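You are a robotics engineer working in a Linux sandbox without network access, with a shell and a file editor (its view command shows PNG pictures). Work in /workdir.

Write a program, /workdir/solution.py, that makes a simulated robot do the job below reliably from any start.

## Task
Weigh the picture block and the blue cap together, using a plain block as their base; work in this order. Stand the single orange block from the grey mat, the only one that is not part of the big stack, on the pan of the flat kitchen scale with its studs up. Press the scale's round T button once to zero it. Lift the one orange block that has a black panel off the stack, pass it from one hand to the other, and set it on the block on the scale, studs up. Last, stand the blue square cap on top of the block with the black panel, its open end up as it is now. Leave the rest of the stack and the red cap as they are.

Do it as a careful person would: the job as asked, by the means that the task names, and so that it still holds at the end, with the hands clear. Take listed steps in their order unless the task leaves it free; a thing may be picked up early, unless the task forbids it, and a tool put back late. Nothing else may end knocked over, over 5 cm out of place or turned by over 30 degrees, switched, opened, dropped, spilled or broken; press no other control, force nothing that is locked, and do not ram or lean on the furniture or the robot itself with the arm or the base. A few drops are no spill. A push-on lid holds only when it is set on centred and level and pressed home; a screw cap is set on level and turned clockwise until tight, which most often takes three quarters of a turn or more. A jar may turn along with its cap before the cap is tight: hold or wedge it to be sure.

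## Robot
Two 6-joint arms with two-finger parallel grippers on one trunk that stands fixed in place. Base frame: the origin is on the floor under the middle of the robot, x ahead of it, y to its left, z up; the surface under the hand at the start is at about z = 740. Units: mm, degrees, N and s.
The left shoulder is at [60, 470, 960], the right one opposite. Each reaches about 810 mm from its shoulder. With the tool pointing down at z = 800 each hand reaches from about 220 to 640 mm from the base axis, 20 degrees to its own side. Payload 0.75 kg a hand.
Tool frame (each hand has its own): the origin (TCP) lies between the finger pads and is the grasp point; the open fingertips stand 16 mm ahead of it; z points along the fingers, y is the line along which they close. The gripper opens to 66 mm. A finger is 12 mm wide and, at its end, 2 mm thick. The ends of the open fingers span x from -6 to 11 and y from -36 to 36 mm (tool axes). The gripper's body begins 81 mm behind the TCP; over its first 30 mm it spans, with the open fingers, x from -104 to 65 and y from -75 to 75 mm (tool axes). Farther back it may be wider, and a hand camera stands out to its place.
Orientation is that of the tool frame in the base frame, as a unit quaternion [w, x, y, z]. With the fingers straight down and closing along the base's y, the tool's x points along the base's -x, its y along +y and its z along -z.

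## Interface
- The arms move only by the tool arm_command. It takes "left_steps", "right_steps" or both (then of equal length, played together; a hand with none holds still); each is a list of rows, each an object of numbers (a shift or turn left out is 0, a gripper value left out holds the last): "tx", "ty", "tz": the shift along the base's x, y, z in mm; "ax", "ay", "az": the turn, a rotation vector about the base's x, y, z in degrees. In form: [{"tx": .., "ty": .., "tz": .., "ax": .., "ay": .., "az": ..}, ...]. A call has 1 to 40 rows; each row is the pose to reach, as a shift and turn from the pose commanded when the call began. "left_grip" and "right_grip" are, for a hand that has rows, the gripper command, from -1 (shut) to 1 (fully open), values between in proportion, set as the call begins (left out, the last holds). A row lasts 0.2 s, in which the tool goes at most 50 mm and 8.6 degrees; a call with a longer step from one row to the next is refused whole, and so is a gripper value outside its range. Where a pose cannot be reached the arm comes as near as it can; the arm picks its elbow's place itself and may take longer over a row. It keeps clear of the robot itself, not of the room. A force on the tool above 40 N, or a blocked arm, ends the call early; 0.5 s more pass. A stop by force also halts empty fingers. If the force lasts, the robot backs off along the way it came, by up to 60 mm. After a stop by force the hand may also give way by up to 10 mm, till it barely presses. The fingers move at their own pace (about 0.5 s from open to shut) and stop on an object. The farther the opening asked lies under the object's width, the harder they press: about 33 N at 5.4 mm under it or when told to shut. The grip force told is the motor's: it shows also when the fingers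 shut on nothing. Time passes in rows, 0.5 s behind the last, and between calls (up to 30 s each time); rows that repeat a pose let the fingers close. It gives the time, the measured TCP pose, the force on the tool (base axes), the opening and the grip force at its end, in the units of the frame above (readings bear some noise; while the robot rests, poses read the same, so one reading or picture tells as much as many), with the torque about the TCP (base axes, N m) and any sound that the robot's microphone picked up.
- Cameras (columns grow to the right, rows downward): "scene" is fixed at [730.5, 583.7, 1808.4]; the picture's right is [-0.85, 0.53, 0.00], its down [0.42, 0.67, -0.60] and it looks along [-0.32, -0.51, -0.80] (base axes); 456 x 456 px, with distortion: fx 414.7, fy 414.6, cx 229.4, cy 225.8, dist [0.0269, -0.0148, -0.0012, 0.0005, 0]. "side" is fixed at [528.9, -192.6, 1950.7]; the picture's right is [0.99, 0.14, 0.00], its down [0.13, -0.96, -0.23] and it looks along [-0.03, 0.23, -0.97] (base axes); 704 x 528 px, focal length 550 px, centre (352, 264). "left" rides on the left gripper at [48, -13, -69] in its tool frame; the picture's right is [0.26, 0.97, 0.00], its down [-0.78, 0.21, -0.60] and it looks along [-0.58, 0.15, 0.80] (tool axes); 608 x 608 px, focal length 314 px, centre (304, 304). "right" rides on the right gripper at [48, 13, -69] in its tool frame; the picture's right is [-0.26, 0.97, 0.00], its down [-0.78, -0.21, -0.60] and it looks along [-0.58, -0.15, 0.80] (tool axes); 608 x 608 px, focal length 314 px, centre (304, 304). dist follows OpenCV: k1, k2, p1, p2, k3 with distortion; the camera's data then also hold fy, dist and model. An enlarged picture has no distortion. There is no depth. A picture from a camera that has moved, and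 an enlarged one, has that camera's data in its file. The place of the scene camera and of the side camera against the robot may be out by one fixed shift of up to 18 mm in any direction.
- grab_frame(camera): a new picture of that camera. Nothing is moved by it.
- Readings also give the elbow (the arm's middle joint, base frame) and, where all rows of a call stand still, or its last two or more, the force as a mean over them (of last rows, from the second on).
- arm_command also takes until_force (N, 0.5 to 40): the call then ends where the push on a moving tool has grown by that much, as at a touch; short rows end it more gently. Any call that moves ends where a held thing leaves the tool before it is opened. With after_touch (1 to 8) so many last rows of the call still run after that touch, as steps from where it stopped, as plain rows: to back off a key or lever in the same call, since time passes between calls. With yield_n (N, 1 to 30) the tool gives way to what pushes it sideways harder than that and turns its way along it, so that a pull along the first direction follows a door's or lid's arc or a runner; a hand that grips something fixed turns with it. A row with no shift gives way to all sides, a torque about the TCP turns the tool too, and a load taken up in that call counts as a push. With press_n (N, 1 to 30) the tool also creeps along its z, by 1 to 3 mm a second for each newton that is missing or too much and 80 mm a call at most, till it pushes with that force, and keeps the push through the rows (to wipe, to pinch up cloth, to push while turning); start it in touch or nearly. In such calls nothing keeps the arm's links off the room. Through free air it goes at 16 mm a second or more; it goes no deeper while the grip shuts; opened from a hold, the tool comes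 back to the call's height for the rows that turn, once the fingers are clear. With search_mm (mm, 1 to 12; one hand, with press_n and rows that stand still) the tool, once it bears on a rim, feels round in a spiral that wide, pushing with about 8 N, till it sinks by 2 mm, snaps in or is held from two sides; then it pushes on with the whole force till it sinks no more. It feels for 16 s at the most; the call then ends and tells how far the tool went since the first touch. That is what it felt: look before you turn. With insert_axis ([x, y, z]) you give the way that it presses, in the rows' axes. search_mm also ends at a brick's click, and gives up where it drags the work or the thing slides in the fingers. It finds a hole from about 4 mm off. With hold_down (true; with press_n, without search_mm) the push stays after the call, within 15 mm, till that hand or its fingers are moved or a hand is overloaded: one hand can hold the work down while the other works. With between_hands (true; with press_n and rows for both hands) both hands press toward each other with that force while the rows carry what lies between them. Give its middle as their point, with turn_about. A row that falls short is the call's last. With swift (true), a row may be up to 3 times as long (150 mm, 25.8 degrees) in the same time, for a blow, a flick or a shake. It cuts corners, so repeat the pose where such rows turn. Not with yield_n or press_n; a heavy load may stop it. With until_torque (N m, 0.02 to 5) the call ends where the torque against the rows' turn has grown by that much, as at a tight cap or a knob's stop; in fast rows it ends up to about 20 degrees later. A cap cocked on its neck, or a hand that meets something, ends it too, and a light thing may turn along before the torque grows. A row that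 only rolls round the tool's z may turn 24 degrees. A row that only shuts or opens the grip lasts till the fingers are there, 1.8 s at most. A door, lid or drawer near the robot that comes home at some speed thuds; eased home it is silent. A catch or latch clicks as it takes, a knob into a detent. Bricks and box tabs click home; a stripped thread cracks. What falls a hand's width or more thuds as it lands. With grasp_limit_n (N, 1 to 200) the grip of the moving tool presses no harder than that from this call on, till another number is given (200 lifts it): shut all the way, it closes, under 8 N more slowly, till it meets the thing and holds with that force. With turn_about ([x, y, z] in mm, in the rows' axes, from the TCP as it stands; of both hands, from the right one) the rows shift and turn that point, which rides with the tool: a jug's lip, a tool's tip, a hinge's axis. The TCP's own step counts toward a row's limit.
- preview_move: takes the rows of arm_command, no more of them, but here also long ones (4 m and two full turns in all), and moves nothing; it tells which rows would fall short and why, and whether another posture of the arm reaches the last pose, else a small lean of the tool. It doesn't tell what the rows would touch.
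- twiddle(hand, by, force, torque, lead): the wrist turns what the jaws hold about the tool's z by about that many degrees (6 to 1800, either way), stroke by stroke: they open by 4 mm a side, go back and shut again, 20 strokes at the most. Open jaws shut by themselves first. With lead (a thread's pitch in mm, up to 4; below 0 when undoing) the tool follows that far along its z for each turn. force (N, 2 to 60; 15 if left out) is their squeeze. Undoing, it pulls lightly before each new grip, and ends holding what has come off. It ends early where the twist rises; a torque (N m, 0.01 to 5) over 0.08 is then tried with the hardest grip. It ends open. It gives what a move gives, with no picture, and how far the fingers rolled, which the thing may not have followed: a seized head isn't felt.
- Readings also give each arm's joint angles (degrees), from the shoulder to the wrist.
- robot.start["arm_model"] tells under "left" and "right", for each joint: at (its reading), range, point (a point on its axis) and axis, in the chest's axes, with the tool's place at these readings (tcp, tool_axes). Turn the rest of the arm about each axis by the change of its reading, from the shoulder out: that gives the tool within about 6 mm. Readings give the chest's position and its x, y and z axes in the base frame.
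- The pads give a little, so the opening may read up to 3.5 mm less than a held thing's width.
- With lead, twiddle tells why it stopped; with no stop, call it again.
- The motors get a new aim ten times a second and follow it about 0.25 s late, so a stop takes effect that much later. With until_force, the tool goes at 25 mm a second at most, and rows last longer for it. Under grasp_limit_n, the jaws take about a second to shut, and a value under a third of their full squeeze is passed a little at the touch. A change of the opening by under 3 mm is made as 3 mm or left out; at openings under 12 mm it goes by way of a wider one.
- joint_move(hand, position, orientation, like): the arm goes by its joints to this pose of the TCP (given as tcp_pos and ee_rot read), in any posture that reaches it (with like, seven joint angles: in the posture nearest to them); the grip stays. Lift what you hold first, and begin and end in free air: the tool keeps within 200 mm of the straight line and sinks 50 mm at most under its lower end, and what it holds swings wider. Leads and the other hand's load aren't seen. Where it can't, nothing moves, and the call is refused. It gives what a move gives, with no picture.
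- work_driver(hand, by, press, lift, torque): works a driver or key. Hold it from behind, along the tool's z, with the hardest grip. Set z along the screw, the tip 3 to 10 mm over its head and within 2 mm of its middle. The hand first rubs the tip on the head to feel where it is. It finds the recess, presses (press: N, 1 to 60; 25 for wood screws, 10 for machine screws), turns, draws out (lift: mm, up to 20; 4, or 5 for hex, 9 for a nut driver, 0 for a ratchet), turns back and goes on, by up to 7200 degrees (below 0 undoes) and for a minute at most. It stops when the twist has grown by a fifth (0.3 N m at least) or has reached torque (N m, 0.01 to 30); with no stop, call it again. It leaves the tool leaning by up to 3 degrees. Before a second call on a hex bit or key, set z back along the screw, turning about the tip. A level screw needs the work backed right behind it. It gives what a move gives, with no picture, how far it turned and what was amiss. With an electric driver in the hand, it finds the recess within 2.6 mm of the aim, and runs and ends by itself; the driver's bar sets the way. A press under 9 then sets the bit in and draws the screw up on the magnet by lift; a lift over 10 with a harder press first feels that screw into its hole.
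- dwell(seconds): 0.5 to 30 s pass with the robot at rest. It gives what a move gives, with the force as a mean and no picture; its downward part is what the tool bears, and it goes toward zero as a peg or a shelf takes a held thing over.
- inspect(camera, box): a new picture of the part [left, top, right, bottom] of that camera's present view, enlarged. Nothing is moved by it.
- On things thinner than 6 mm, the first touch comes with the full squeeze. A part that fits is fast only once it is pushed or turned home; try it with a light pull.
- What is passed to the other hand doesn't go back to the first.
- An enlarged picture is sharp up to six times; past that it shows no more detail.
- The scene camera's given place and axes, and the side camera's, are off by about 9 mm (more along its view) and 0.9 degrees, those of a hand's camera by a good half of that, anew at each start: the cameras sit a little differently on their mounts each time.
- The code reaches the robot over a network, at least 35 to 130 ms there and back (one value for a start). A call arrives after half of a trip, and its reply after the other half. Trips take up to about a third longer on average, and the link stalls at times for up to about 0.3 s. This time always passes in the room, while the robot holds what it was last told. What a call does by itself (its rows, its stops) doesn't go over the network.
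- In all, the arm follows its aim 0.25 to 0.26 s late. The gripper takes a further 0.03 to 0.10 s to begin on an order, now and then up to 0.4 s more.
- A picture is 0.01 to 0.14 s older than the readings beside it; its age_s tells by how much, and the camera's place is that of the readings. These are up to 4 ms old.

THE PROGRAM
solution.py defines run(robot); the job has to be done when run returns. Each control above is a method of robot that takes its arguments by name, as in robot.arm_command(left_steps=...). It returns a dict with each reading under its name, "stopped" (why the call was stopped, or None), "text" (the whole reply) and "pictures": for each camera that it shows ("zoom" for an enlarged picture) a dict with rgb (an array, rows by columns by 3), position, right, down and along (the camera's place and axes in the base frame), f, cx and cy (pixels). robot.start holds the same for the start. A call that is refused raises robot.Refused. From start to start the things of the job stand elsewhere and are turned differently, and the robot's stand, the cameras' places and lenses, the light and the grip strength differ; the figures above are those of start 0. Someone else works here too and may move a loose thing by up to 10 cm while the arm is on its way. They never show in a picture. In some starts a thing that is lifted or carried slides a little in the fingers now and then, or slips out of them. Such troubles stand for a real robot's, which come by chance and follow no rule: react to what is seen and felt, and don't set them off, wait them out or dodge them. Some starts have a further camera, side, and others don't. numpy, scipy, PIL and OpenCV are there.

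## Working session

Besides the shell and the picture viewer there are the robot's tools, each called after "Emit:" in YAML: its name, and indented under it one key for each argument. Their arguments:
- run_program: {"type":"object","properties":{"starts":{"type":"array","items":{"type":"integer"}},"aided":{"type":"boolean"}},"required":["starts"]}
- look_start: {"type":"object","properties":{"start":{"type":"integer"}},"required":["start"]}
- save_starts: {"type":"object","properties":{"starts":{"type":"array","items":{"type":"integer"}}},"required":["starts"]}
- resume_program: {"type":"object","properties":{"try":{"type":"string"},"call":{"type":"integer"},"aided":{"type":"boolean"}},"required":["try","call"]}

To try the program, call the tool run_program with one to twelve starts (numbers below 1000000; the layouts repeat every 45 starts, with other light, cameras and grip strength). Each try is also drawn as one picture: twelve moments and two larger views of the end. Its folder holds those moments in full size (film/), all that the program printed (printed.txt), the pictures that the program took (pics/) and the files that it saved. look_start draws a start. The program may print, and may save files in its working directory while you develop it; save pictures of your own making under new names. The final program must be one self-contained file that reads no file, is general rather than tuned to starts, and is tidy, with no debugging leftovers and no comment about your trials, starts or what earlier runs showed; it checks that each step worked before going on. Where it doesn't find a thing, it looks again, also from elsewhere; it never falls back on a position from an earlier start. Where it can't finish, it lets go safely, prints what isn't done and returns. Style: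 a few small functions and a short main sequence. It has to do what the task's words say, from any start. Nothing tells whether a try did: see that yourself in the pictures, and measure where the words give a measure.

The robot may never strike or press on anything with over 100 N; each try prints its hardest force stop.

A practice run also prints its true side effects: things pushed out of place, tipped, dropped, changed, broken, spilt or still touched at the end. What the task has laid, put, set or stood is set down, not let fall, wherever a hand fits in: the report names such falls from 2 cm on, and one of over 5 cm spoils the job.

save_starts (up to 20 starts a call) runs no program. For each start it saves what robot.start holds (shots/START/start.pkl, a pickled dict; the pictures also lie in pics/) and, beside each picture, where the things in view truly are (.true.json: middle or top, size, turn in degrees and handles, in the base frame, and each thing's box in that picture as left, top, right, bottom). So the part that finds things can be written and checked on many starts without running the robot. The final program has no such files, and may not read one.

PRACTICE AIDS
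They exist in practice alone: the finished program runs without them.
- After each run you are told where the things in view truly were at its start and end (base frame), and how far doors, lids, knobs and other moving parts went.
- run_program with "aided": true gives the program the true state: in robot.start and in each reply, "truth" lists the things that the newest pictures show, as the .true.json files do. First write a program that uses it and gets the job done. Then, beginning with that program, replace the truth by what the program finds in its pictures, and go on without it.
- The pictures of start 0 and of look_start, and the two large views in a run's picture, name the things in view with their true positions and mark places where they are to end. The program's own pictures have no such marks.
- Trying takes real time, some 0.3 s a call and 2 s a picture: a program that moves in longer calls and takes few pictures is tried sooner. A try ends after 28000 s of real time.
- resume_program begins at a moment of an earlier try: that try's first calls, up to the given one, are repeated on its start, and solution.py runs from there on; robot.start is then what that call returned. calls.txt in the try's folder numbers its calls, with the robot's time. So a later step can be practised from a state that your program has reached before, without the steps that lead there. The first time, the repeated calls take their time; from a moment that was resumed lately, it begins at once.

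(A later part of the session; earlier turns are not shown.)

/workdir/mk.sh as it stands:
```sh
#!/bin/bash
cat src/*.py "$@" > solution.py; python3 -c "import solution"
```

```bash
cd /workdir && cat src/e_arm.py src/f_cell.py
```

```text
# ---------------------------------------------------------------- an arm

FRICTION = np.array([0.17, 1.0, 0.38, 0.25, 0.33, 0.25])
ROW_KEYS = ("tx", "ty", "tz", "ax", "ay", "az")


class Setback(Exception):
    """Something did not go as planned."""


class Arm:
    """One arm. Its true tool pose is the pose that is read, times an error that its camera measures."""

    def __init__(self, cell, hand):
        self.cell, self.hand = cell, hand
        self.signs = np.array([-1, 1, 1, -1, 1, -1]) if hand == "left" else np.ones(6)
        self.error, self.lead = np.eye(4), np.zeros(6)
        self.held, self.hold, self.held_width = None, None, 0.0
        self.mount, self.mount_share = None, -1.0
        self.find_mount(cell.robot.start["pictures"][hand])

    def reading(self, name):
        return self.cell.readings[f"{self.hand}_{name}"]

    @property
    def read_pose(self):
        w, x, y, z = self.reading("ee_rot")
        return pose(self.reading("tcp_pos"), Rotation.from_quat([x, y, z, w]).as_matrix())

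    @property
    def T(self):
        return self.read_pose @ self.error

    @property
    def width(self):
        return self.reading("gripper_width")

    @property
    def q(self):
        q = np.delete(self.reading("joint angles"), 2) * self.signs
        exact = trace(self.hand, [self.read_pose], q)[0]
        return exact if np.abs(exact - q).max() < 5 else q

    def check(self, reply):
        """Takes in the reply to a move; it is a setback if the load was lost or the move was stopped."""
        self.cell.readings, stopped = reply, reply["stopped"]
        self.cell.clicks += "click" in reply["text"]
        if self.held:
            self.held.T = self.T @ self.hold
            if self.width < self.held_width - 5 or "left the tool" in (stopped or ""):
                lost, self.held = self.held, None
                note("lost", lost, lost.T[:3, 3], self.width, self.held_width, stopped, reply["text"].split("heard")[1:])
                lost.T = lost.haunts[-1]
                raise Setback(f"the {lost.name} slipped out of the {self.hand} hand")
        if stopped:
            self.lead = np.zeros(6)
            raise Setback(f"the {self.hand} arm was stopped: {stopped}")

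    def command(self, steps, **options):
        rows = [dict(zip(ROW_KEYS, map(float, step))) for step in steps]
        self.check(self.cell.robot.arm_command(**{f"{self.hand}_steps": rows}, **options))

    def swing(self, q):
        """Goes to a posture by the joints."""
        T = links_at(self.hand, q)[1][0]
        turn, like = np.roll(Rotation.from_matrix(T[:3, :3]).as_quat(), 1), np.insert(q * self.signs, 2, 0)
        self.check(self.cell.robot.joint_move(hand=self.hand, position=T[:3, 3].tolist(), orientation=turn.tolist(),
                                              like=like.tolist()))
        self.lead = np.clip(q - self.q, -FRICTION, FRICTION)

    def play(self, path):
        """Plays joint angles as rows, each joint led by as much as its friction holds it back."""
        aims = [path[0] + self.lead]
        for before, q in zip(path, path[1:]):
            self.lead = np.clip(self.lead + 6 * (q - before), -FRICTION, FRICTION)
            aims.append(q + self.lead)
        poses = straight(*links_at(self.hand, aims)[1], mm=45, degrees=8)
        for first in range(0, len(poses) - 1, 40):
            self.command([step_between(poses[first], T) for T in poses[first + 1:first + 41]])
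        distance, angle = gap(self.read_pose, links_at(self.hand, path[-1])[1][0])
        if distance > 35 or angle > 12:
            raise Setback(f"the {self.hand} arm fell short by {distance:.0f} mm and {angle:.0f} degrees")

    def follow(self, path):
        """Follows joint angles; rows can't take the wrist through its flat posture, so there the joints swing."""
        flat = np.flatnonzero(np.abs(path[:, 4]) < 12)
        if len(flat) and path[0, 4] * path[-1, 4] < 0:
            self.play(path[:flat[0] + 1])
            self.swing(path[flat[-1]])
            path = np.vstack([self.q, path[flat[-1]:]])
        self.play(path)

    def postures(self, T):
        """Both sets of joint angles for a true tool pose."""
        return joints_at(self.hand, T @ inv(self.error))[0]

    def line(self, q, *poses, mm=30.0):
        """Joint angles that take the tool from a posture straight through true poses."""
        read = [links_at(self.hand, q)[1][0]] + [T @ inv(self.error) for T in poses]
        return trace(self.hand, straight(*read, mm=mm, degrees=mm / 5), q)

    def balls(self, path, hull):
        return arm_balls(self.hand, path, np.c_[apply(self.error, hull[:, :3]), hull[:, 3]])

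    def glide(self, *poses, mm=20.0):
        self.play(self.line(self.q, *poses, mm=mm))

    def settle(self, T, tolerance=1.0, mm=20.0):
        """Goes straight to a true pose and corrects until the readings agree with it."""
        for _ in range(5):
            distance, angle = gap(self.T, T)
            if distance < tolerance and angle < tolerance:
                return
            self.glide(T, mm=mm)

    def open(self, width=OPEN):
        self.held = None
        self.command([np.zeros(6)], **{f"{self.hand}_grip": 2 * width / OPEN - 1})

    def view(self):
        """A picture from the hand's camera, placed by where it sees the fingers."""
        picture = self.cell.robot.grab_frame(camera=self.hand)["pictures"][self.hand]
        if self.width > OPEN - 2 and self.mount_share < 0.9:
            self.find_mount(picture)
        view = View(picture, self.hand)
        view.T = self.T @ self.mount
        fingers = gripper_hull(self.width)[:32, :3]
        for side in (-1, 1):
            view.hide(apply(self.T, fingers[side * fingers[:, 1] >= self.width / 2]), 1.0)
        return view

    def place_by(self, view):
        """Takes the tool's true pose from its camera's fitted view."""
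        self.error = inv(self.read_pose) @ view.T @ inv(self.mount)

    def hide_from(self, view):
        """Leaves this arm's fingers, gripper, forearm and upper arm out of a view."""
        centres, radii = self.balls(self.q, gripper_hull(self.width))
        for part in (slice(42), slice(32, -6), slice(-7, None)):
            view.hide(centres[part], radii[part] + 5)
        view.hide(np.array([centres[-6], SHOULDER[self.hand]]), 45.0)

    def find_mount(self, picture):
        """Finds the camera's true place on the hand from the outline of the open fingers."""
        view = View(picture, self.hand)
        given, view.T = inv(self.read_pose) @ view.T, np.eye(4)
        shape = finger_shape(OPEN, given)
        for start in np.vstack([np.zeros(3)] + [size * np.eye(3) for size in (5, -5, 10, -10)]):
            fingers = Thing("fingers", shape, shift(*start))
            share = fit([fingers], [view], {fingers: [4, 4, 4, 0.35, 0.35, 0.35]}, reach=8)[0][0]
            if share > self.mount_share:
                self.mount, self.mount_share = given @ inv(fingers.T), share


# ---------------------------------------------------------------- the work cell and looking at it

def aimed(position, heading, lean, roll=0.0):
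    """A tool pose that leans from straight down toward a heading."""
    return pose(position, rot("ZYZ", [heading, 180 - lean, roll]))


REST = np.array([0, -50, 100, 0, 110, 0.0])
LOOKOUTS = [("left", aimed((270, 150, 1230), 0, 10)), ("right", aimed((280, -290, 1230), 0, 12)),
            ("right", aimed((340, -190, 1230), 52, 55)), ("left", aimed((330, 330, 1200), -50, 12)),
            ("right", aimed((420, -430, 1180), 40, 15)), ("right", aimed((250, -150, 1200), -10, 0))]
KEEP_CLEAR = 30.0
WHOLE_TABLE = ((180, -630), (900, 630))


class Cell:
    """The robot and what is known about the things around it."""

    def __init__(self, robot):
        self.robot, self.readings, self.clicks, self.tried = robot, robot.start, 0, []
        self.surveyed = self.zeroed = self.passed = False
        self.left, self.right = Arm(self, "left"), Arm(self, "right")
        self.corrections = {name: np.eye(4) for name in robot.start["pictures"] if name not in SHOULDER}
        self.base = Thing("plain block", add_block(Shape(ORANGE)), hover=55)
        self.picture = Thing("picture block", picture_block_shape(), hover=70)
        self.cap = Thing("blue cap", cap_shape(BLUE), hover=35)
        self.stack, self.red_cap = Thing("stack", stack_shape()), Thing("red cap", cap_shape(RED))
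        self.scale, self.stand = Thing("scale", scale_shape()), Thing("stand", stand_shape(), np.eye(4), KEEP_CLEAR)

    def things(self, *without):
        every = (self.base, self.picture, self.stack, self.cap, self.red_cap, self.scale, self.stand)
        return [thing for thing in every if thing.T is not None and thing not in without]

    def loose_things(self):
        return self.things(self.stand, self.stack, self.left.held, self.right.held)

    def other(self, arm):
        return self.right if arm is self.left else self.left

    def fixed_view(self, name, point=None, radius=190.0):
        """A picture from a fixed camera, enlarged around a point if one is given; None if it isn't in sight."""
        if point is None:
            view = View(self.robot.grab_frame(camera=name)["pictures"][name], name)
        else:
            whole = View(self.robot.start["pictures"][name], name)
            pixel, depth = whole.project(apply(inv(self.corrections[name]), point))
            if not whole.sees(pixel):
                return None
            half = np.minimum(radius * whole.f / depth, whole.size.min() / 2 - 1)
            pixel = pixel.clip(half, whole.size - half)
            box = [int(edge) for edge in (*(pixel - half), *(pixel + half))]
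            view = View(self.robot.inspect(camera=name, box=box)["pictures"]["zoom"], name)
        view.T = self.corrections[name] @ view.T
        self.left.hide_from(view)
        self.right.hide_from(view)
        return view

    def room(self, arm, path, hull, things, other=None):
        """The least clearance of an arm along a path; the other arm stands as it is unless its posture is given."""
        centres, radii = arm.balls(path, hull)
        second = self.other(arm)
        theirs, their_radii = second.balls(second.q if other is None else other, gripper_hull(OPEN))
        between = (cdist(centres, theirs) - radii[:, None] - their_radii).min()
        return min(between - KEEP_CLEAR / 2, clearance(centres, radii, things))

    def travel(self, arm, goal):
        """Takes an empty hand to a posture, by way of raised ones where things are in the way."""
        start, hull, things = arm.q, gripper_hull(arm.width), self.things()
        leave, arrive = (np.r_[q[0], -15, 70, q[3:]] for q in (start, goal))
        routes = [(start, *vias, goal) for vias in ([], [arrive], [leave], [leave, arrive])]
        enough = min(self.room(arm, [start, goal], hull, things) - 3, 35)
        rooms = [min(self.room(arm, sweep(*route), hull, things), enough) for route in routes]
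        note("travel", arm.hand, rooms, enough)
        if max(rooms) < min(enough, 5) and goal is not REST:
            raise Setback(f"the {arm.hand} arm has no free way")
        for q in sweep(*routes[np.argmax(rooms)], degrees=60)[1:]:
            arm.swing(q)
        arm.error = np.eye(4)

    def park(self, arm):
        if np.abs(arm.q - REST).max() > 10 and not arm.held:
            self.travel(arm, REST)


def register(view, things):
    """Turns a view so that the known things lie where it shows them."""
    turns = []
    for thing in things:
        score, T = search([thing], view, around(thing, 90), thing.T[2, 3], [yaw_of(thing.T)])
        if score > 0.55:
            sight = thing.middle - view.T[:3, 3]
            turns.append(np.cross(unit(sight + T[:3, 3] - thing.T[:3, 3]), unit(sight)))
    if turns:
        view.T = stepped(view.T, np.r_[0, 0, 0, np.degrees(np.median(turns, 0))])


def around(thing, distance):
    return thing.T[:2, 3] - distance, thing.T[:2, 3] + distance


def places(cell, thing):
    """Where a thing may stand: regions, levels and yaws."""
    nearly_square = np.arange(-20, 21, 4)
    if thing is cell.scale:
        return [(((180, -360), (630, 450)), TABLE, nearly_square)]
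    if thing is cell.picture and cell.stack.T is None:
        return [(((540, 60), (900, 600)), STACK_FOOT, nearly_square)]
    yaws = {cell.base: np.arange(0, 180, 6), cell.picture: np.arange(0, 360, 6)}.get(thing, np.arange(0, 90, 9))
    supports = {cell.base: [(cell.scale, SCALE_HEIGHT)], cell.cap: [(cell.picture, STUD_TOP)],
                cell.picture: [(cell.stack, 0), (cell.stack, 25), (cell.base, BODY), (cell.base, STUD_TOP)]}
    return [(WHOLE_TABLE, TABLE, yaws)] + [(around(support, 90), support.T[2, 3] + height, yaws)
                                           for support, height in supports.get(thing, []) if cell.surveyed
                                           and support.T is not None]


def room_at(cell, thing, T, *supports):
    """The clearance around the sides of a thing at a pose."""
    return clearance(apply(T, np.maximum(bulk(thing), (-np.inf, -np.inf, 40))), 0, cell.things(thing, *supports))


def find_missing(cell, view):
    """Searches a view for the things whose places aren't known."""
    for thing in (cell.picture, cell.base, cell.scale, cell.cap, cell.red_cap):
        group = [thing, cell.stack] if thing is cell.picture and cell.stack.T is None else [thing]
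        if thing.T is None and thing.haunts:
            confirm(cell, thing, [view])
        best = 0.62
        for region, level, yaws in places(cell, thing) if thing.T is None else ():
            score, T = search(group, view, region, level, yaws)
            if score > best and room_at(cell, thing, T, *group) > -20:
                best = score
                for member in group:
                    member.T = upright((*T[:2, 3], level), yaw_of(T))


def fit_map(cell, views, given):
    """Fits the things and the views to one another; the first fit also corrects the fixed cameras for good."""
    things = cell.loose_things()
    slack = {thing: RESTING * (5, 5, 1, 1, 1, 1) for thing in things}
    slack |= {view: HAND_CAMERA for view in views if view.camera in SHOULDER}
    fixed = [] if cell.surveyed else [view for view in views if view.camera not in SHOULDER]
    for reach in (35, 12):
        shares = fit(things, views, slack | dict.fromkeys(fixed, FIXED_CAMERA), cell.things(), reach, zip(views, given))
        if not cell.surveyed:
            cell.stack.T = cell.picture.T
    note("map", views, things, cell, shares, [t.T[:3, 3] for t in things])
    for view, T in zip(fixed, given):
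        cell.corrections[view.camera] = view.T @ inv(T)


def locate(cell, things, views, slack, guesses, reach):
    """Fits from the best guess at the first thing's pose; returns the share of each thing's outline that is met."""
    results, given = [], {item: item.T for item in slack}
    for span, guess in product((reach, 2 * reach), guesses):
        for item in slack:
            item.T = guess if item is things[0] else given[item]
        shares = [share * (count > 20) for share, count in fit(things, views, slack, cell.things(), span)]
        results.append((sum(shares[:2]) - 0.05 * bool(results), shares, {item: item.T for item in slack}))
        if shares[0] > 0.75:
            break
    _, shares, poses = max(results, key=lambda result: result[0])
    for item in slack:
        item.T = poses[item]
    note("locate", things[0], [r[1][0] for r in results])
    return shares


def confirm(cell, thing, views):
    """Looks for a thing where it was last or was being taken; its place is unknown if it isn't there."""
    if locate(cell, [thing], views, {thing: RESTING}, thing.haunts[:-4:-1], 12)[0] < 0.6:
        thing.T = None


def survey(cell):
    """Finds all things with the fixed cameras and from the hands' lookouts, as many as it takes."""
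    cell.park(cell.left)
    cell.park(cell.right)
    views = [cell.fixed_view(name) for name in sorted(cell.corrections, reverse=True)]
    given = [view.T for view in views]
    for thing in cell.loose_things():
        thing.haunts.append(thing.T)
        confirm(cell, thing, views)
    for view in views:
        if not cell.surveyed:
            register(view, cell.loose_things())
        find_missing(cell, view)
    for number, (hand, T) in enumerate(LOOKOUTS):
        arm = getattr(cell, hand)
        if (number < 2 and not cell.surveyed or len(cell.things()) < 7) and not arm.held:
            cell.travel(arm, trace(hand, [T], REST)[0])
            view = arm.view()
            views, given = views + [view], given + [view.T]
            register(view, cell.loose_things())
            fit(cell.loose_things(), [view], {view: HAND_CAMERA}, cell.things(), 12)
            find_missing(cell, view)
            cell.park(arm)
    missing = [thing.name for thing in (cell.base, cell.picture, cell.cap, cell.scale) if thing.T is None]
    if missing:
        raise Setback("not found: " + ", ".join(missing))
    fit_map(cell, views, given)
    cell.surveyed = True


def sight(cell, arm, things, reach=25.0):
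    """Measures the hand's true pose against things that its camera sees."""
    view = arm.view()
    given = view.T
    share, count = fit(things, [view], {view: HAND_CAMERA}, cell.things(), reach)[0]
    note("sight", view, things, cell, share, count, step_between(given, view.T))
    if share < 0.5 or count < 25:
        raise Setback(f"the {things[0].name} is not where it was")
    arm.place_by(view)


def watch(cell, thing, supports, witness=None, holder=None):
    """Measures a thing against its supports with the fixed cameras and a free hand's camera."""
    point = np.mean([each.middle for each in [thing, *supports[:1]]], 0)
    views = [view for view in (cell.fixed_view(name, point) for name in cell.corrections) if view]
    slack = {view: FIXED_CAMERA / 3 for view in views if supports}
    if witness:
        views.append(witness.view())
        slack[views[-1]] = HAND_CAMERA
        fit(cell.loose_things(), views[-1:], {views[-1]: HAND_CAMERA}, cell.things(), 30)
    before, guesses = thing.T, [thing.T]
    if holder:
        guesses += [holder.T @ pose(rotation=rot("y", sag)) @ holder.hold for sag in (12, -12, 24, -24)]
    shares = locate(cell, [thing] + supports, views, slack | {thing: LOOSE if holder else RESTING}, guesses, 30)
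    note("watch", views, [thing] + supports, cell, shares, step_between(before, thing.T), tilt_of(thing.T))
    for each, share in zip([thing] + supports[:1], shares):
        if share < 0.45:
            thing.T = before
            raise Setback(f"the {each.name} is not seen where it should be")
    if witness:
        witness.place_by(views[-1])
    if holder:
        holder.hold = inv(holder.T) @ thing.T
```

```bash
cd /workdir && cat src/g_plan.py
```

```text
# ---------------------------------------------------------------- planning

HALF_TURN = upright((0, 0, 0), 180)
SAG = 0.1
Plan = namedtuple("Plan", "cost arm grasp start goal sequel", defaults=(np.inf, None, None, None, None, None))


def tip_at(point, heading, lean, roll):
    return aimed(point, heading, lean, roll) @ shift(*-FINGERTIP)


def block_grasps():
    """Tool poses on a block's studs, and their costs: fingers that close along the block hold it more rigidly."""
    grasps = []
    for end, roll in product((-1, 1), (0, 180)):
        for lean, cost in ((70, 1.5), (55, 2.0), (40, 3.0)):
            tool = tip_at((end * (STUD_X - 9), 0, BODY + 10), 90 + 90 * end, lean, roll)
            grasps.append((tool, cost if roll else cost + 1.5))
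        for heading, lean in product((-90, 90), (0, 15, 30, 45, 60)):
            tool = tip_at((end * STUD_X, 0, BODY + 9), heading, lean, roll)
            grasps.append((tool, (lean / 60) ** 2 * (1 if roll else 2)))
    return columns(grasps)


def cap_grasps():
    """Tool poses that pinch one of the cap's walls, and their costs; leaning fingers keep clear of the next wall."""
    grasps = []
    for wall, side, roll in product(range(0, 360, 90), (-1, 1), (0, 180)):
        for lean, ahead, depth in ((0, 0, 22), (15, 0, 22), (30, 10, 20), (45, 20, 15)):
            tool = tip_at(((CAP_SIDE - CAP_WALL) / 2, side * ahead, CAP_HEIGHT - depth), side * 90, lean, roll)
            grasps.append((upright((0, 0, 0), wall) @ tool, (lean / 42) ** 4 + (lean / 60) * (1 if roll else 1.3)))
    return columns(grasps)


def columns(rows):
    return tuple(map(np.array, zip(*rows)))


def approach(tool):
    """Where the hand looks from afar, where it looks again, and the tool pose itself."""
    return [shift(z=up) @ tool @ shift(z=-back) for up, back in ((30, 105), (22, 28), (0, 0))]


def lifted(cell, thing):
    """Where a thing is clear of what it stands on and, in the stack, of the block behind it."""
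    in_stack = gap(thing.T, cell.stack.T)[0] < 20
    return thing.hover @ thing.T @ shift(y=-45 * in_stack)


def strain(q, swinging=False):
    """The cost of postures near the end of the reach, near joint limits or, on a straight line, with a flat wrist."""
    cost = (32 / (q[..., 2] - 20).clip(1e-3)) ** 2 + (8 / (leeway(q) - 1).clip(1e-3)) ** 2
    return cost + np.logical_not(swinging) * (13 / np.abs(q[..., 4]).clip(1e-3)) ** 3


def least_strain(arm, tools):
    """About the least that it costs to be at each tool pose and a little above it."""
    costs = np.maximum(*(strain(joints_at(arm.hand, shift(z=up) @ tools)) for up in (0, 35)))
    return costs.min(1).reshape(np.shape(tools)[:-2])


def crowding(room):
    return (14 / room) ** 2 if room > 1 else np.inf


def path_cost(cell, arm, path, hull, things, other=None, swinging=False):
    cost = strain(path, swinging).max()
    if cost > 100 or np.abs(np.diff(path, axis=0)).max(initial=0) > 25:
        return np.inf
    return cost + crowding(cell.room(arm, path, hull, things, other))


def best_of(plans):
    return min(plans, key=lambda plan: plan.cost, default=Plan())


def cheapest(bounds, evaluate, tries=300):
    """The best plan that `evaluate` gives for an index; `bounds` holds the least that each can cost."""
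    best = Plan()
    for flat in np.argsort(bounds, axis=None)[:tries]:
        if bounds.flat[flat] >= min(0.85 * best.cost, 200):
            break
        best = best_of([best, evaluate(*np.unravel_index(flat, bounds.shape))])
    return best


def ways_in(cell, arm, tool, things, other=None, width=OPEN):
    """Cost and joint path of the approach to a tool pose, for each posture that makes it."""
    afar, *closer = approach(tool)
    failed = 2 * sum(max(gap(tool, T)) < 12 for T in cell.tried)
    paths = [arm.line(q, *closer) for q in arm.postures(afar)]
    ways = [(failed + path_cost(cell, arm, path, gripper_hull(width), things, other), path) for path in paths]
    return [way for way in ways if way[0] < np.inf]


def way_across(cell, arm, thing, grasp, q, start, end):
    """Cost and joint path of a carry: up as little as is safe, across in a straight line or a swing, and down."""
    load = bulk(thing)
    load[load[:, 2] < 1, 2] = -SAG * np.ptp(load[:, 0])
    load = apply(inv(grasp), load)
    hull, best = np.vstack([gripper_hull(OPEN), np.c_[load, np.zeros(len(load))]]), (np.inf, None)
    free = len(arm.line(q, start @ grasp)) + 1
    for extra in (0, 45, 90, 140):
        up, over = (shift(z=max(start[2, 3], end[2, 3]) + extra - T[2, 3]) @ T @ grasp for T in (start, end))
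        if extra / 150 + max(0.8, strain(arm.postures(over), True).min()) > min(best[0], 100):
            continue
        rise = arm.line(q, start @ grasp, up)
        swings = [sweep(rise[-1], goal) for goal in arm.postures(over)]
        for swinging, middle in zip((False, True, True), [arm.line(rise[-1], over), *swings]):
            tilt = tilt_of(links_at(arm.hand, middle)[1] @ arm.error @ inv(grasp)).max()
            cost = extra / 150 + swinging * (1 + (tilt / 20) ** 2)
            if cost + strain(middle[1:], swinging).max() < min(best[0], 100):
                legs = rise, middle[1:-1], arm.line(middle[-1], end @ grasp)
                path, swung = np.vstack(legs), np.repeat([False, swinging, False], [len(leg) for leg in legs])
                cost += path_cost(cell, arm, path[free:], hull, cell.things(thing), REST, swung[free:])
                best = (cost, path) if cost < best[0] else best
    return best


def delivery_cost(cell, arm, thing, grasp, q, start, goal):
    """The cost of carrying a thing from a free pose, setting it down at its goal and backing off."""
    cost, path = way_across(cell, arm, thing, grasp, q, start, thing.hover @ goal)
    if cost == np.inf:
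        return cost
    path = arm.line(path[-1], *approach(goal @ grasp)[::-1])
    return cost / 2 + path_cost(cell, arm, path, gripper_hull(OPEN), cell.things(thing), REST)


def plan_move(cell, arms, thing, grasps, goals, start, other=None):
    """The best hand, grasp and goal for moving a thing; grasps and goals come with costs of their own."""
    (grasps, grasp_costs), (goals, goal_costs) = grasps, goals
    own = np.add.outer(grasp_costs, goal_costs)
    bounds = np.array([own + least_strain(arm, start @ grasps)[:, None]
                       + 1.5 * least_strain(arm, goals @ grasps[:, None]) + 0.5 for arm in arms])

    def deliver(arm, g, cost, path, k):
        cost += delivery_cost(cell, arm, thing, grasps[g], path[-1], thing.hover @ start, goals[k])
        return Plan(own[g, k] + cost, arm, grasps[g], path[0], goals[k])

    def evaluate(a, g):
        return best_of(cheapest(bounds[a, g] + cost, partial(deliver, arms[a], g, cost, path), 6)
                       for cost, path in ways_in(cell, arms[a], start @ grasps[g], cell.things(thing), other))

    return cheapest(bounds.min(-1), evaluate)


def plan_delivery(cell, arm, goals):
    """The best goal for the thing that a hand holds."""
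    (goals, costs), grasp = goals, inv(arm.hold)

    def evaluate(k):
        return Plan(costs[k] + delivery_cost(cell, arm, arm.held, grasp, arm.q, arm.held.T, goals[k]), arm, goal=goals[k])

    return cheapest(costs + 1.5 * least_strain(arm, goals @ grasp), evaluate, 30)


def plan_relay(cell, arms, thing, grasps, goals):
    """Like plan_move, but by way of a free spot on the table where that is much easier."""
    direct = plan_move(cell, arms, thing, grasps, goals, thing.T)
    if direct.cost < 7:
        return direct
    spots = free_spots(cell, thing)
    first, second = (np.min([grasps[1] + least_strain(arm, spots[:, None] @ grasps[0])
                             + (costs[:, None] + least_strain(arm, ends[:, None] @ grasps[0])).min(0)
                             for arm in arms], axis=(0, 2)) for ends, costs in ((thing.T[None], np.zeros(1)), goals))

    def evaluate(k):
        there = plan_move(cell, arms, thing, grasps, (spots[k:k + 1], [0]), thing.T)
        on = plan_move(cell, arms, thing, grasps, goals, spots[k]) if there.arm else there
        return there._replace(cost=3 + there.cost / 2 + on.cost, sequel=on)

    return best_of([direct, cheapest(3 + first / 2 + second, evaluate, 8)])


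def free_spots(cell, thing):
    """Poses on the table where a thing has room."""
    spots = [upright((x, y, TABLE), yaw) for x, y, yaw in
             product(range(250, 600, 75), range(-360, 100, 40), range(0, 360, 30))]
    return np.array([T for T in spots if room_at(cell, thing, T) > 35])


def press_options(cell):
    """Ways to press the T button with shut fingers, the easiest first, each with the balls that the hand sweeps."""
    tools, own = columns((tip_at(BUTTON, heading, lean, roll), (lean / 35) ** 2) for heading, lean, roll in
                         product(range(-120, 121, 30), (5, 15, 25, 35), range(0, 360, 30)))
    things, hull, options = cell.things(cell.scale, cell.base), gripper_hull(0.0), []
    for arm in (cell.left, cell.right):
        costs = own + least_strain(arm, cell.scale.T @ tools)
        for tool, cost in zip(tools[costs < 4], costs[costs < 4]):
            balls = np.vstack([apply(T, hull[:, :3]) for T in approach(cell.scale.T @ tool)]), np.tile(hull[:, 3], 3)
            options.append((Plan(cost + crowding(clearance(*balls, things)), arm, tool), balls))
    return sorted(options, key=lambda option: option[0].cost)[:100]


def press_costs(options, base):
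    return np.array([plan.cost + crowding(clearance(*balls, [base])) for plan, balls in options])


def plan_press(cell):
    """The best hand and tool pose for the T button."""
    options = press_options(cell)
    costs = press_costs(options, cell.base)

    def evaluate(k):
        plan = options[k][0]
        ways = ways_in(cell, plan.arm, cell.scale.T @ plan.grasp, cell.things(cell.scale), width=0.0)
        return best_of(plan._replace(cost=costs[k] + cost, start=path[0]) for cost, path in ways)

    return cheapest(costs, evaluate)


def base_goals(cell):
    """Poses of the plain block on the pan, costed by how well the button and the block's top can then be reached."""
    (grasps, grasp_costs), options, goals = block_grasps(), press_options(cell), []
    for x, y, yaw in product((0, 10, 18), (-26, -13, 0, 13), range(70, 131, 10)):
        T = cell.scale.T @ upright(np.add(PAN, (x, y, 0)), yaw)
        cost = (x / 20) ** 2 + (y / 15) ** 2 + ((yaw - 90) / 40) ** 2
        cost += crowding(room_at(cell, cell.base, T, cell.scale))
        cost += press_costs(options, Thing("block", cell.base.shape, T)).min(initial=50)
        cost += (grasp_costs + least_strain(cell.right, T @ shift(z=STUD_TOP) @ grasps)).min()
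        goals += [(T, cost), (T @ HALF_TURN, cost)]
    goals, costs = columns(goals)
    return goals, costs - costs.min(initial=100)


def plan_offer(cell, goals):
    """The left hand's plan to hold out the picture block where the right hand can best take it on."""
    left, right, thing, (grasps, costs) = cell.left, cell.right, cell.picture, block_grasps()
    spots, own = columns((upright((x, y, z), yaw), (z - TABLE) / 150 + (x < 450)) for x, y, z, yaw in
                         product((400, 470, 540), range(-190, 51, 80), (790, 860, 940), (-15, -30, -45, -75)))
    onward = costs + 1.5 * least_strain(right, goals[:, None] @ grasps).min(0)
    taking = (onward + least_strain(right, spots[:, None] @ grasps))[:, grasps[:, 0, 3] > 0].min(1)
    if left.held:
        grasps, costs = inv(left.hold)[None], np.zeros(1)
    spots = spots[:, None] @ np.where(grasps[:, :1, 3:] > 0, HALF_TURN, np.eye(4))
    own = own[:, None] + costs
    bounds = own + taking[:, None] + least_strain(left, spots @ grasps) + 2
    bounds += 0 if left.held else least_strain(left, thing.T @ grasps)

    @cache
    def picks(g):
        return [(0, [left.q])] if left.held else ways_in(cell, left, thing.T @ grasps[g], cell.things(thing, cell.stack))

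    def offer(s, g, cost, way):
        start = thing.T if left.held else lifted(cell, thing)
        across, path = way_across(cell, left, thing, grasps[g], way[-1], start, spots[s, g])
        onward = plan_taking(cell, spots[s, g], grasps[g], goals, path[-1]).cost if across < 20 else np.inf
        return Plan(own[s, g] + cost + across + onward, left, grasps[g], way[0], spots[s, g])

    return cheapest(bounds, lambda s, g: best_of(offer(s, g, *pick) for pick in picks(g)), 100)


def plan_taking(cell, spot, offered, goals, giver=None):
    """The right hand's plan to take the picture block by its free stud and to set it down."""
    grasps, costs = block_grasps()
    free = grasps[:, 0, 3] * offered[0, 3] < 0
    return plan_move(cell, [cell.right], cell.picture, (grasps[free], costs[free]), (goals, np.zeros(len(goals))),
                     spot, giver)


def plan_witness(cell, arm, point):
    """A posture from which a free hand's camera has a clear view of a point."""
    tools, own = columns((aimed(point, heading, lean, 180) @ shift(x=85, z=-distance), (90 - lean) / 30)
                         for heading, lean, distance in product(range(-150, 151, 15), (45, 60, 75, 90), (200, 260)))
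    hull = np.vstack([gripper_hull(OPEN), [(20, 0, 40, 25), (0, 0, 70, 25)]])
    postures = joints_at(arm.hand, tools)

    def evaluate(k, branch):
        q = postures[k, branch]
        return Plan(own[k] + strain(q) + 9 * crowding(cell.room(arm, q, hull, cell.things())), arm, start=q)

    return cheapest(own[:, None] + strain(postures), evaluate)
```

```bash
cd /workdir && cat src/h_steps.py
```

```text
# ---------------------------------------------------------------- handling things

STUD_GRIP = 52.0


def reach(cell, plan, things):
    """Brings the hand to just before a pose on the first of the things, looking twice on the way."""
    if not plan.arm:
        raise Setback(f"no hand can get at the {things[0].name}")
    arm = plan.arm
    cell.tried.append(things[0].T @ plan.grasp)
    cell.travel(arm, plan.start)
    for span, tolerance in ((30, 2), (12, 1)):
        sight(cell, arm, things, span)
        arm.settle(approach(things[0].T @ plan.grasp)[1], tolerance)


def take(cell, plan, thing, *landmarks):
    """Grips a thing as planned."""
    arm = plan.arm
    note("plan", thing, plan.cost, arm and arm.hand, plan.start, arm and plan.goal[:3, 3], bool(plan.sequel))
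    reach(cell, plan, [thing, *landmarks])
    arm.settle(thing.T @ plan.grasp, 1.5, mm=10)
    hold = inv(arm.T) @ thing.T
    miss = step_between(thing.T @ plan.grasp, arm.T)
    arm.open(0.0)
    note("gripped", arm.width, arm.reading("grasp_force"), miss, step_between(thing.T @ plan.grasp, arm.T))
    if abs(arm.width - (7 if thing is cell.cap else STUD_GRIP)) > 4:
        raise Setback(f"the fingers missed the {thing.name}")
    arm.held, arm.hold, arm.held_width = thing, hold, arm.width


def lift(cell, arm):
    arm.held.haunts.append(arm.held.T)
    clear = lifted(cell, arm.held) @ inv(arm.hold)
    arm.glide(shift(z=32) @ arm.T, mm=8)
    arm.glide(clear)


def carry(cell, arm, end):
    cost, path = way_across(cell, arm, arm.held, inv(arm.hold), arm.q, arm.held.T, end)
    if path is None:
        raise Setback(f"there is no way to carry the {arm.held.name}")
    note("carry", cost, path[0], path[-1], np.abs(path[:, 4]).min())
    arm.follow(sweep(*path, degrees=2.5))


def release(arm):
    """Opens the hand and backs it out the way it came in."""
    arm.open()
    arm.glide(*approach(arm.T)[1::-1])


def post_witness(cell, arm, point):
    """Brings a free hand to where its camera sees a point."""
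    plan = plan_witness(cell, arm, point)
    note("witness", plan.cost, plan.start)
    if plan.arm:
        cell.travel(arm, plan.start)
    return plan.arm


def line_up(cell, arm, target, supports, witness, tolerance=1.5):
    """Moves the held thing until it is seen at the target."""
    thing = arm.held
    for _ in range(4):
        watch(cell, thing, supports, witness, arm)
        near_truth(cell.robot, thing)
        distance, angle = gap(thing.T, target)
        if distance < 1.7 * tolerance and angle < tolerance:
            return
        arm.settle(target @ inv(arm.hold))


def set_down(cell, arm, goal, supports):
    """Carries the held thing to its goal and lets go once it is seen to stand there."""
    thing = arm.held
    thing.haunts.append(goal)
    carry(cell, arm, thing.hover @ goal)
    witness = post_witness(cell, cell.other(arm), goal[:3, 3]) if supports else None
    line_up(cell, arm, shift(z=38 if thing is cell.picture else 25) @ goal, supports, witness)
    for depth in range(5, 24, 6):
        arm.glide(shift(z=-depth) @ goal @ inv(arm.hold), mm=6)
        note("down", step_between(goal, thing.T), arm.reading("wrist_force"))
        if thing.T[2, 3] > goal[2, 3] - depth + 3:
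            break
    watch(cell, thing, supports, witness, arm)
    near_truth(cell.robot, thing)
    if thing.T[2, 3] - goal[2, 3] > (8 if witness else 20):
        raise Setback(f"the {thing.name} does not sit down")
    release(arm)
    thing.T = upright((*thing.T[:2, 3], goal[2, 3]), yaw_of(thing.T))
    watch(cell, thing, supports, witness)
    near_truth(cell.robot, thing)
    cell.park(cell.other(arm))
    cell.park(arm)
    watch(cell, thing, supports)
    near_truth(cell.robot, thing)


def stands_on(thing, goals):
    return any(max(gap(goal, thing.T)) < 10 for goal in goals)


def move(cell, arms, thing, grasps, goals, supports):
    """Moves a thing to one of its goals, by way of the table if no one hand reaches both places."""
    for _ in range(4):
        holder = next((arm for arm in (cell.left, cell.right) if arm.held), None)
        in_hand = holder and holder.held is thing
        if not in_hand and stands_on(thing, goals[0]):
            return
        if holder:
            plan = plan_delivery(cell, holder, goals) if in_hand else Plan()
        else:
            plan = plan_relay(cell, arms, thing, grasps, goals)
            take(cell, plan, thing)
            lift(cell, plan.arm)
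        if plan.arm:
            set_down(cell, plan.arm, plan.goal, [] if plan.sequel else supports)
        else:
            put_aside(cell, holder)
    raise Setback(f"the {thing.name} does not stand where it should")


def put_aside(cell, arm):
    """Sets what a hand holds on a free spot of the table."""
    spots = free_spots(cell, arm.held)
    plan = plan_delivery(cell, arm, (spots, norm(spots[:, :3, 3] - arm.held.T[:3, 3], axis=1) / 100))
    if not plan.arm:
        raise Setback(f"there is no room for the {arm.held.name}")
    set_down(cell, arm, plan.goal, [])


def back_off(cell):
    """Takes both hands clear of things after a setback; what they hold stays in them."""
    for arm in sorted((cell.left, cell.right), key=lambda arm: arm.held is not None):
        if arm.held:
            arm.glide(shift(z=30) @ arm.T, mm=10)
        elif np.abs(arm.q - REST).max() > 10:
            arm.open()
            if cell.room(arm, arm.q, gripper_hull(OPEN), cell.things()) < 35:
                release(arm)
            cell.park(arm)


# ---------------------------------------------------------------- the job

def stand_base(cell):
    if not cell.zeroed or cell.base not in cell.loose_things() or norm(apply(inv(cell.scale.T), cell.base.T[:3, 3]) - PAN) > 40:
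        move(cell, [cell.left, cell.right], cell.base, block_grasps(), base_goals(cell), [cell.scale])


def zero_scale(cell):
    """Presses the T button, a little deeper each time, until it clicks."""
    if cell.zeroed:
        return
    plan = plan_press(cell)
    note("plan", plan.cost, plan.start)
    if plan.arm:
        plan.arm.open(0.0)
    reach(cell, plan, [cell.scale])
    arm, tool, clicks = plan.arm, cell.scale.T @ plan.grasp, cell.clicks
    arm.settle(shift(z=16) @ tool, mm=10)
    arm.glide(shift(z=6) @ tool, mm=5)
    for _ in range(8):
        cell.zeroed = cell.clicks > clicks
        note("press", step_between(tool, arm.T), arm.reading("wrist_force"), cell.zeroed)
        arm.glide(shift(z=-3) @ arm.T, mm=5)
        if cell.zeroed:
            break
    cell.zeroed = cell.clicks > clicks
    arm.glide(shift(z=20) @ arm.T, *approach(tool)[1::-1])
    sight(cell, arm, [cell.scale])
    cell.park(arm)
    arm.open()
    if not cell.zeroed:
        raise Setback("the T button did not click")


def picture_goals(cell):
    return columns((cell.base.T @ upright((0, 0, BODY), yaw), 0) for yaw in (0, 180))


def pass_picture(cell):
    """The left hand lifts the picture block and the right hand takes it over."""
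    left, thing, goals = cell.left, cell.picture, picture_goals(cell)[0]
    if cell.passed:
        return
    offer = plan_offer(cell, goals)
    if not left.held:
        take(cell, offer, thing, *[cell.stack] * int(gap(thing.T, cell.stack.T)[0] < 20))
        lift(cell, left)
    elif not offer.arm:
        put_aside(cell, left)
        raise Setback("the left hand needs another hold on the picture block")
    carry(cell, left, offer.goal)
    line_up(cell, left, offer.goal, [], None, 4)
    take(cell, plan_taking(cell, thing.T, inv(left.hold), goals), thing)
    cell.passed = True
    release(left)
    cell.park(left)


def stand_picture(cell):
    move(cell, [cell.right], cell.picture, block_grasps(), picture_goals(cell), [cell.base, cell.scale])


def stand_cap(cell):
    goals = columns((cell.picture.T @ upright((0, 0, STUD_TOP), yaw), 0) for yaw in range(0, 360, 15))
    move(cell, [cell.left, cell.right], cell.cap, cap_grasps(), goals, [cell.picture, cell.base, cell.scale])


def let_go(cell):
    """Ends safely: what a hand still holds goes to a free spot, or else straight down until it touches."""
    for arm in (cell.left, cell.right):
        with suppress(Setback, cell.robot.Refused):
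            if arm.held:
                put_aside(cell, arm)
        with suppress(Setback, cell.robot.Refused):
            if arm.held:
                depths = np.linspace(0, TABLE - arm.held.T[2, 3] - 5, 40)
                arm.command([(0, 0, z, 0, 0, 0) for z in depths], until_force=15)
        arm.held = None
    with suppress(Setback, cell.robot.Refused):
        back_off(cell)


JOB = {stand_base: "standing the plain block on the scale", zero_scale: "zeroing the scale",
       pass_picture: "passing the picture block to the other hand",
       stand_picture: "setting the picture block on the plain block", stand_cap: "standing the blue cap on top"}


def run(robot):
    """Goes through the job; after a setback it backs off, looks afresh and takes up the first step not done."""
    cell, undone = Cell(robot), list(JOB)
    CELL[0] = cell
    for attempt in range(12):
        try:
            if attempt:
                back_off(cell)
            survey(cell)
            undone = list(JOB)
            while undone:
                note("STEP", undone[0].__name__)
                undone[0](cell)
                undone.pop(0)
            return
        except (Setback, robot.Refused) as setback:
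            note("SETBACK", setback, true_brief(cell.robot))
            print("Setback:", setback)
    let_go(cell)
    print("Not done:", "; ".join(JOB[step] for step in undone))
```

```bash
cd /workdir && ./mk.sh x_dev.py && cat st.py ed.py ov.sh && ls runs | tail -5 && tail -40 runs/025_start4/log.txt
```

```text
import sys,re,glob,numpy as np
for d in sorted(sum((glob.glob('runs/%s*'%a) for a in sys.argv[1:]),[])):
    L=open(d+'/log.txt').read().split('\n');o={}
    w=[float(re.search(r'\(([\d.]+)',l)[1]) for l in L if ' watch ' in l]
    s=[float(re.search(r' (\d\.\d\d) \d+ \[',l)[1]) for l in L if ' sight ' in l]
    t=[int(re.search(r'tilt (\d+)',l)[1]) for l in L if ' truth ' in l and 'tilt None' not in l]
    g=[l.split()[2] for l in L if ' gripped ' in l]
    tr=[min(float(x) for x in [max(map(float,re.search(r'\((.*)\)',l)[1].split()))]) for l in L if ' travel ' in l]
    print(d[5:],'watch',sorted(w)[:3],'sight',sorted(s)[:2],'tilt',sorted(t)[-3:],'grip',' '.join(g),'room',min(tr),'setb',sum('SETBACK' in l for l in L),[l.split()[-1] for l in L if ' cpu ' in l])
def sub(f,a,b,n=1):
    f='/workdir/src/'+f if '/' not in f else f
    s=open(f).read(); assert a in s,(f,a); open(f,'w').write(s.replace(a,b) if n==0 else s.replace(a,b,n))
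#!/bin/bash
# ov.sh dir cols width numbers...
d=$1;c=$2;w=$3;shift 3
python3 - "$d" $c $w "$@" <<'P'
import sys,glob,cv2,numpy as np
d,c,w=sys.argv[1],int(sys.argv[2]),int(sys.argv[3])
fs=[f'{d}/ov{int(n):03d}.jpg' for n in sys.argv[4:]] or sorted(glob.glob(d+'/ov*.jpg'))
ims=[cv2.imread(f) for f in fs];ims=[cv2.resize(i,(w,int(w*i.shape[0]/i.shape[1])),interpolation=cv2.INTER_AREA) for i in ims]
o=np.zeros(((len(ims)+c-1)//c*w,c*w,3),np.uint8)
for k,i in enumerate(ims): o[k//c*w:k//c*w+i.shape[0],k%c*w:k%c*w+w]=i
cv2.imwrite('/workdir/v/a.png',o)
P
024_start9
025_start0
025_start24
025_start25
025_start4
 80.3 sight #11 plain block 1.00 85 [ 5.8 -1.2 -0.6 -2.6 -1.5  0.2]
 83.6 sight #12 plain block 1.00 61 [ 0.8 -0.9  0.2  0.3  0.3  0.6]
 92.2 gripped 50.80 25.30 [ 0.9 -0.9 -0.5 -0.1 -0.1 -0.1] [ 2.1 -0.8  1.2 -0.1 -0.7 -0.2]
111.9 travel right (35 35 35 35) 35
114.8 plan blue cap 0.75 right [  4.9 -11.8 122.    0.   69.9 -56.4] [ 301.6 -431.5  739.9] False
114.8 travel right (35 35 35 35) 35
116.5 sight #13 blue cap 1.00 117 [ 4.  -4.   0.9 -2.5 -1.6  0.8]
119.1 sight #14 blue cap 0.92 77 [-5.8  1.3  3.5  0.5 -4.   0.9]
124.9 gripped 7.50 25.60 [-0.9 -0.  -0.4 -0.4 -0.1  0.3] [-1.  -0.1 -0.6 -0.5 -0.1  0.5]
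142.7 locate plain block (1.00)
142.7 locate picture block (0.97)
142.7 locate red cap (0.98)
142.7 locate scale (0.97)
142.7 map #16 plain block ((1.00 308) (0.97 258) (0.98 243) (0.97 363)) ([ 568.8 -324.4  740.9] [700.6 177.2 899.5] [348.1 110.  739.7] [ 338.6 -108.8  741.2])
142.7 plan plain block 1.13 right [12.2 13.9 86.   0.5 63.3 22.7] [ 568.8 -324.4  740.9] False
142.7 travel right (-13.84 -13.84 -13.84 -13.84) -13.84
146.6 sight #17 plain block 0.85 39 [-4.8 -0.3 -1.1  2.1  0.5 -9. ]
150.1 locate plain block (0.94)
150.1 locate picture block (0.97)
150.1 locate red cap (0.97)
150.1 locate scale (0.97)
150.1 map #19 plain block ((0.94 214) (0.97 259) (0.97 241) (0.96 362)) ([ 583.9 -333.4  740.6] [700.5 177.4 899.6] [348.1 110.  739.7] [ 338.9 -108.8  741.3])
150.1 plan blue cap 1.11 right [ 20.1   5.9  77.9  -7.9  77.  111.7] [ 590.4 -338.4  897.3] False
150.1 travel right (-14.07 -13.84 -13.84 -13.84) -13.84
155.3 sight #20 blue cap 0.54 7 [-6.4 -5.1  5.1 -1.8  0.9 -1. ]
156.9 locate plain block (0.97)
156.9 locate picture block (0.97)
156.9 locate red cap (0.99)
156.9 locate scale (0.96)
156.9 map #22 plain block ((0.97 268) (0.97 259) (0.99 246) (0.96 361)) ([ 584.1 -333.5  740.1] [700.5 177.6 899.6] [348.1 110.  739.6] [ 338.6 -108.8  741.2])
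156.9 plan plain block 2.37 right [  37.2    6.6  130.3 -109.9   33.3  -46.5] [ 584.1 -333.5  740.1] False
156.9 travel right (-27.16 -16.35 -23.78 -13.84) -13.84
167.4 sight #23 plain block 0.76 13 [ 1.5  1.9  1.1  0.9 -1.6  1.2]
168.8 locate plain block (1.00)
168.8 locate picture block (0.97)
168.8 locate red cap (0.99)
168.8 locate scale (0.97)
168.8 map #25 plain block ((1.00 259) (0.97 258) (1.00 247) (0.97 365)) ([ 583.9 -333.4  739.8] [700.6 177.7 899.7] [348.1 110.  739.6] [ 338.7 -108.8  741.2])
168.8 plan blue cap 0.76 right [ 51.1 -18.  132.6 109.7 -45.3  95.7] [ 548.4 -324.2  912.2] False
168.8 travel right (-13.84 -13.84 -13.84 -13.84) -13.84
```

Emit:
run_program:
  starts: [1,3,12,17,18,19]
  aided: true

```text
start 1: the program ran to its end; ended at 273 s after 238 calls; force stops 0; side effects: none; picture: runs/026_start1/film.png
truly, at the start (base frame, mm): block middle [665.0, -259.0, 803.0], turned -128.0 degrees; scale pan top [348.0, 201.0, 758.0], turned -90.0 degrees; scale tare button middle [244.0, 146.0, 759.0], slid to -0.0 (shut 0.0, open 2.0); star block middle [694.0, 283.0, 962.0], turned -93.0 degrees; cap marker middle [350.0, 42.0, 787.0], turned -107.0 degrees
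truly, at the end (base frame, mm): block middle [356.0, 200.0, 821.0], turned -140.0 degrees; scale tare button middle [244.0, 146.0, 759.0], slid to -0.0 (shut 0.0, open 2.0); star block middle [357.0, 198.0, 923.0], turned -140.0 degrees; cap marker middle [358.0, 197.0, 1034.0], turned -110.0 degrees
truly, parts that move: scale tare button slides from 0 (shut) to 2 (open) mm: -0 at the start, -0 to 2 on the way, -0 at the end

start 3: the program ran to its end; ended at 245 s after 227 calls; force stops 0; side effects: none; picture: runs/026_start3/film.png
truly, at the start (base frame, mm): block middle [567.0, -220.0, 803.0], turned -62.0 degrees; scale pan top [348.0, -55.0, 758.0], turned -90.0 degrees; scale tare button middle [244.0, -110.0, 759.0], slid to -0.0 (shut 0.0, open 2.0); star block middle [694.0, 233.0, 962.0], turned -93.0 degrees; cap marker middle [256.0, -275.0, 787.0], turned -75.0 degrees; block middle [702.0, 439.0, 962.0], turned -93.0 degrees
truly, at the end (base frame, mm): block middle [361.0, -53.0, 821.0], turned 20.0 degrees; scale pan top [348.0, -55.0, 758.0], turned -90.0 degrees; scale tare button middle [244.0, -110.0, 759.0], slid to -0.0 (shut 0.0, open 2.0); star block middle [363.0, -53.0, 923.0], turned -160.0 degrees; cap marker middle [365.0, -50.0, 1034.0], turned -144.0 degrees
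truly, parts that move: scale tare button slides from 0 (shut) to 2 (open) mm: -0 at the start, -0 to 2 on the way, -0 at the end

start 12: the program ran to its end; ended at 239 s after 152 calls; force stops 0; side effects: star blockf2 tipped; star blockf2 was dropped, not set down; star block was let fall 7 cm into its place; picture: runs/026_start12/film.png
truly, at the start (base frame, mm): block middle [666.0, -207.0, 803.0], turned 88.0 degrees; scale pan top [316.0, 50.0, 758.0], turned -90.0 degrees; star block middle [744.0, 283.0, 962.0], turned -93.0 degrees; cap marker middle [306.0, -272.0, 787.0], turned 85.0 degrees; cap marker middle [308.0, 270.0, 787.0], turned -90.0 degrees
truly, at the end (base frame, mm): block middle [330.0, 64.0, 821.0], turned 40.0 degrees; scale tare button middle [212.0, -5.0, 759.0], slid to -0.0 (shut 0.0, open 2.0); star block middle [706.0, -33.0, 790.0], turned 89.0 degrees; cap marker middle [306.0, -272.0, 787.0], turned 85.0 degrees; cap marker middle [308.0, 270.0, 787.0], turned -90.0 degrees; scale middle [298.0, 50.0, 749.0], turned -90.0 degrees
truly, parts that move: scale tare button slides from 0 (shut) to 2 (open) mm: -0 at the start, -0 to 2 on the way, -0 at the end
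Setback: the scale is not where it was
Setback: the scale is not where it was
Setback: the picture block slipped out of the left hand
Setback: the picture block is not where it was
Setback: the picture block is not where it was
CRASH ck, true_brief(cell.robot))
    ~~~~^^^^^^^^^^^^^^^^^^^^^^^^^^^^^^^^^^^^^^^^^^^^
  File "solution.py", line 1519, in note
    if 'slipped' not in _seen[-1] and _seen.count(_seen[-1])>=3: raise Enough()
                                                                 ^^^^^^^^^^^^^^
<run_path>.Enough

start 17: the program ran to its end; ended at 267 s after 237 calls; force stops 0; side effects: none; picture: runs/026_start17/film.png
truly, at the start (base frame, mm): block middle [550.0, -373.0, 803.0], turned -80.0 degrees; scale pan top [348.0, -16.0, 758.0], turned -90.0 degrees; scale tare button middle [244.0, -71.0, 759.0], slid to -0.0 (shut 0.0, open 2.0); star block middle [694.0, 183.0, 962.0], turned -93.0 degrees; cap marker middle [253.0, -306.0, 787.0], turned 91.0 degrees
truly, at the end (base frame, mm): block middle [359.0, -15.0, 821.0], turned 20.0 degrees; scale tare button middle [244.0, -71.0, 759.0], slid to -0.0 (shut 0.0, open 2.0); star block middle [361.0, -15.0, 923.0], turned -160.0 degrees; cap marker middle [360.0, -13.0, 1034.0], turned 36.0 degrees
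truly, parts that move: scale tare button slides from 0 (shut) to 2 (open) mm: -0 at the start, -0 to 2 on the way, -0 at the end

start 18: the program ran to its end; ended at 244 s after 231 calls; force stops 0; side effects: none; picture: runs/026_start18/film.png
truly, at the start (base frame, mm): block middle [677.0, -156.0, 803.0], turned -53.0 degrees; scale pan top [398.0, 9.0, 758.0], turned -90.0 degrees; scale tare button middle [294.0, -46.0, 759.0], slid to -0.0 (shut 0.0, open 2.0); star block middle [744.0, 283.0, 962.0], turned -93.0 degrees; cap marker middle [296.0, -211.0, 787.0], turned -147.0 degrees
truly, at the end (base frame, mm): block middle [403.0, 11.0, 821.0], turned 9.0 degrees; scale tare button middle [294.0, -46.0, 759.0], slid to -0.0 (shut 0.0, open 2.0); star block middle [404.0, 8.0, 923.0], turned -171.0 degrees; cap marker middle [404.0, 9.0, 1034.0], turned 174.0 degrees
truly, parts that move: scale tare button slides from 0 (shut) to 2 (open) mm: -0 at the start, -0 to 2 on the way, -0 at the end

start 19: the program ran to its end; ended at 346 s after 288 calls; force stops 0; side effects: none; picture: runs/026_start19/film.png
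truly, at the start (base frame, mm): block middle [628.0, -187.0, 803.0], turned -22.0 degrees; scale pan top [357.0, 150.0, 758.0], turned -90.0 degrees; scale tare button middle [253.0, 95.0, 759.0], slid to -0.0 (shut 0.0, open 2.0); star block middle [744.0, 383.0, 962.0], turned -93.0 degrees; cap marker middle [314.0, -216.0, 787.0], turned 175.0 degrees
truly, at the end (base frame, mm): block middle [365.0, 150.0, 821.0], turned 30.0 degrees; scale tare button middle [253.0, 95.0, 759.0], slid to -0.0 (shut 0.0, open 2.0); star block middle [365.0, 149.0, 923.0], turned -150.0 degrees; cap marker middle [364.0, 146.0, 1034.0], turned -91.0 degrees
truly, parts that move: scale tare button slides from 0 (shut) to 2 (open) mm: -0 at the start, -0 to 2 on the way, -0 at the end
Setback: the plain block slipped out of the right hand
```

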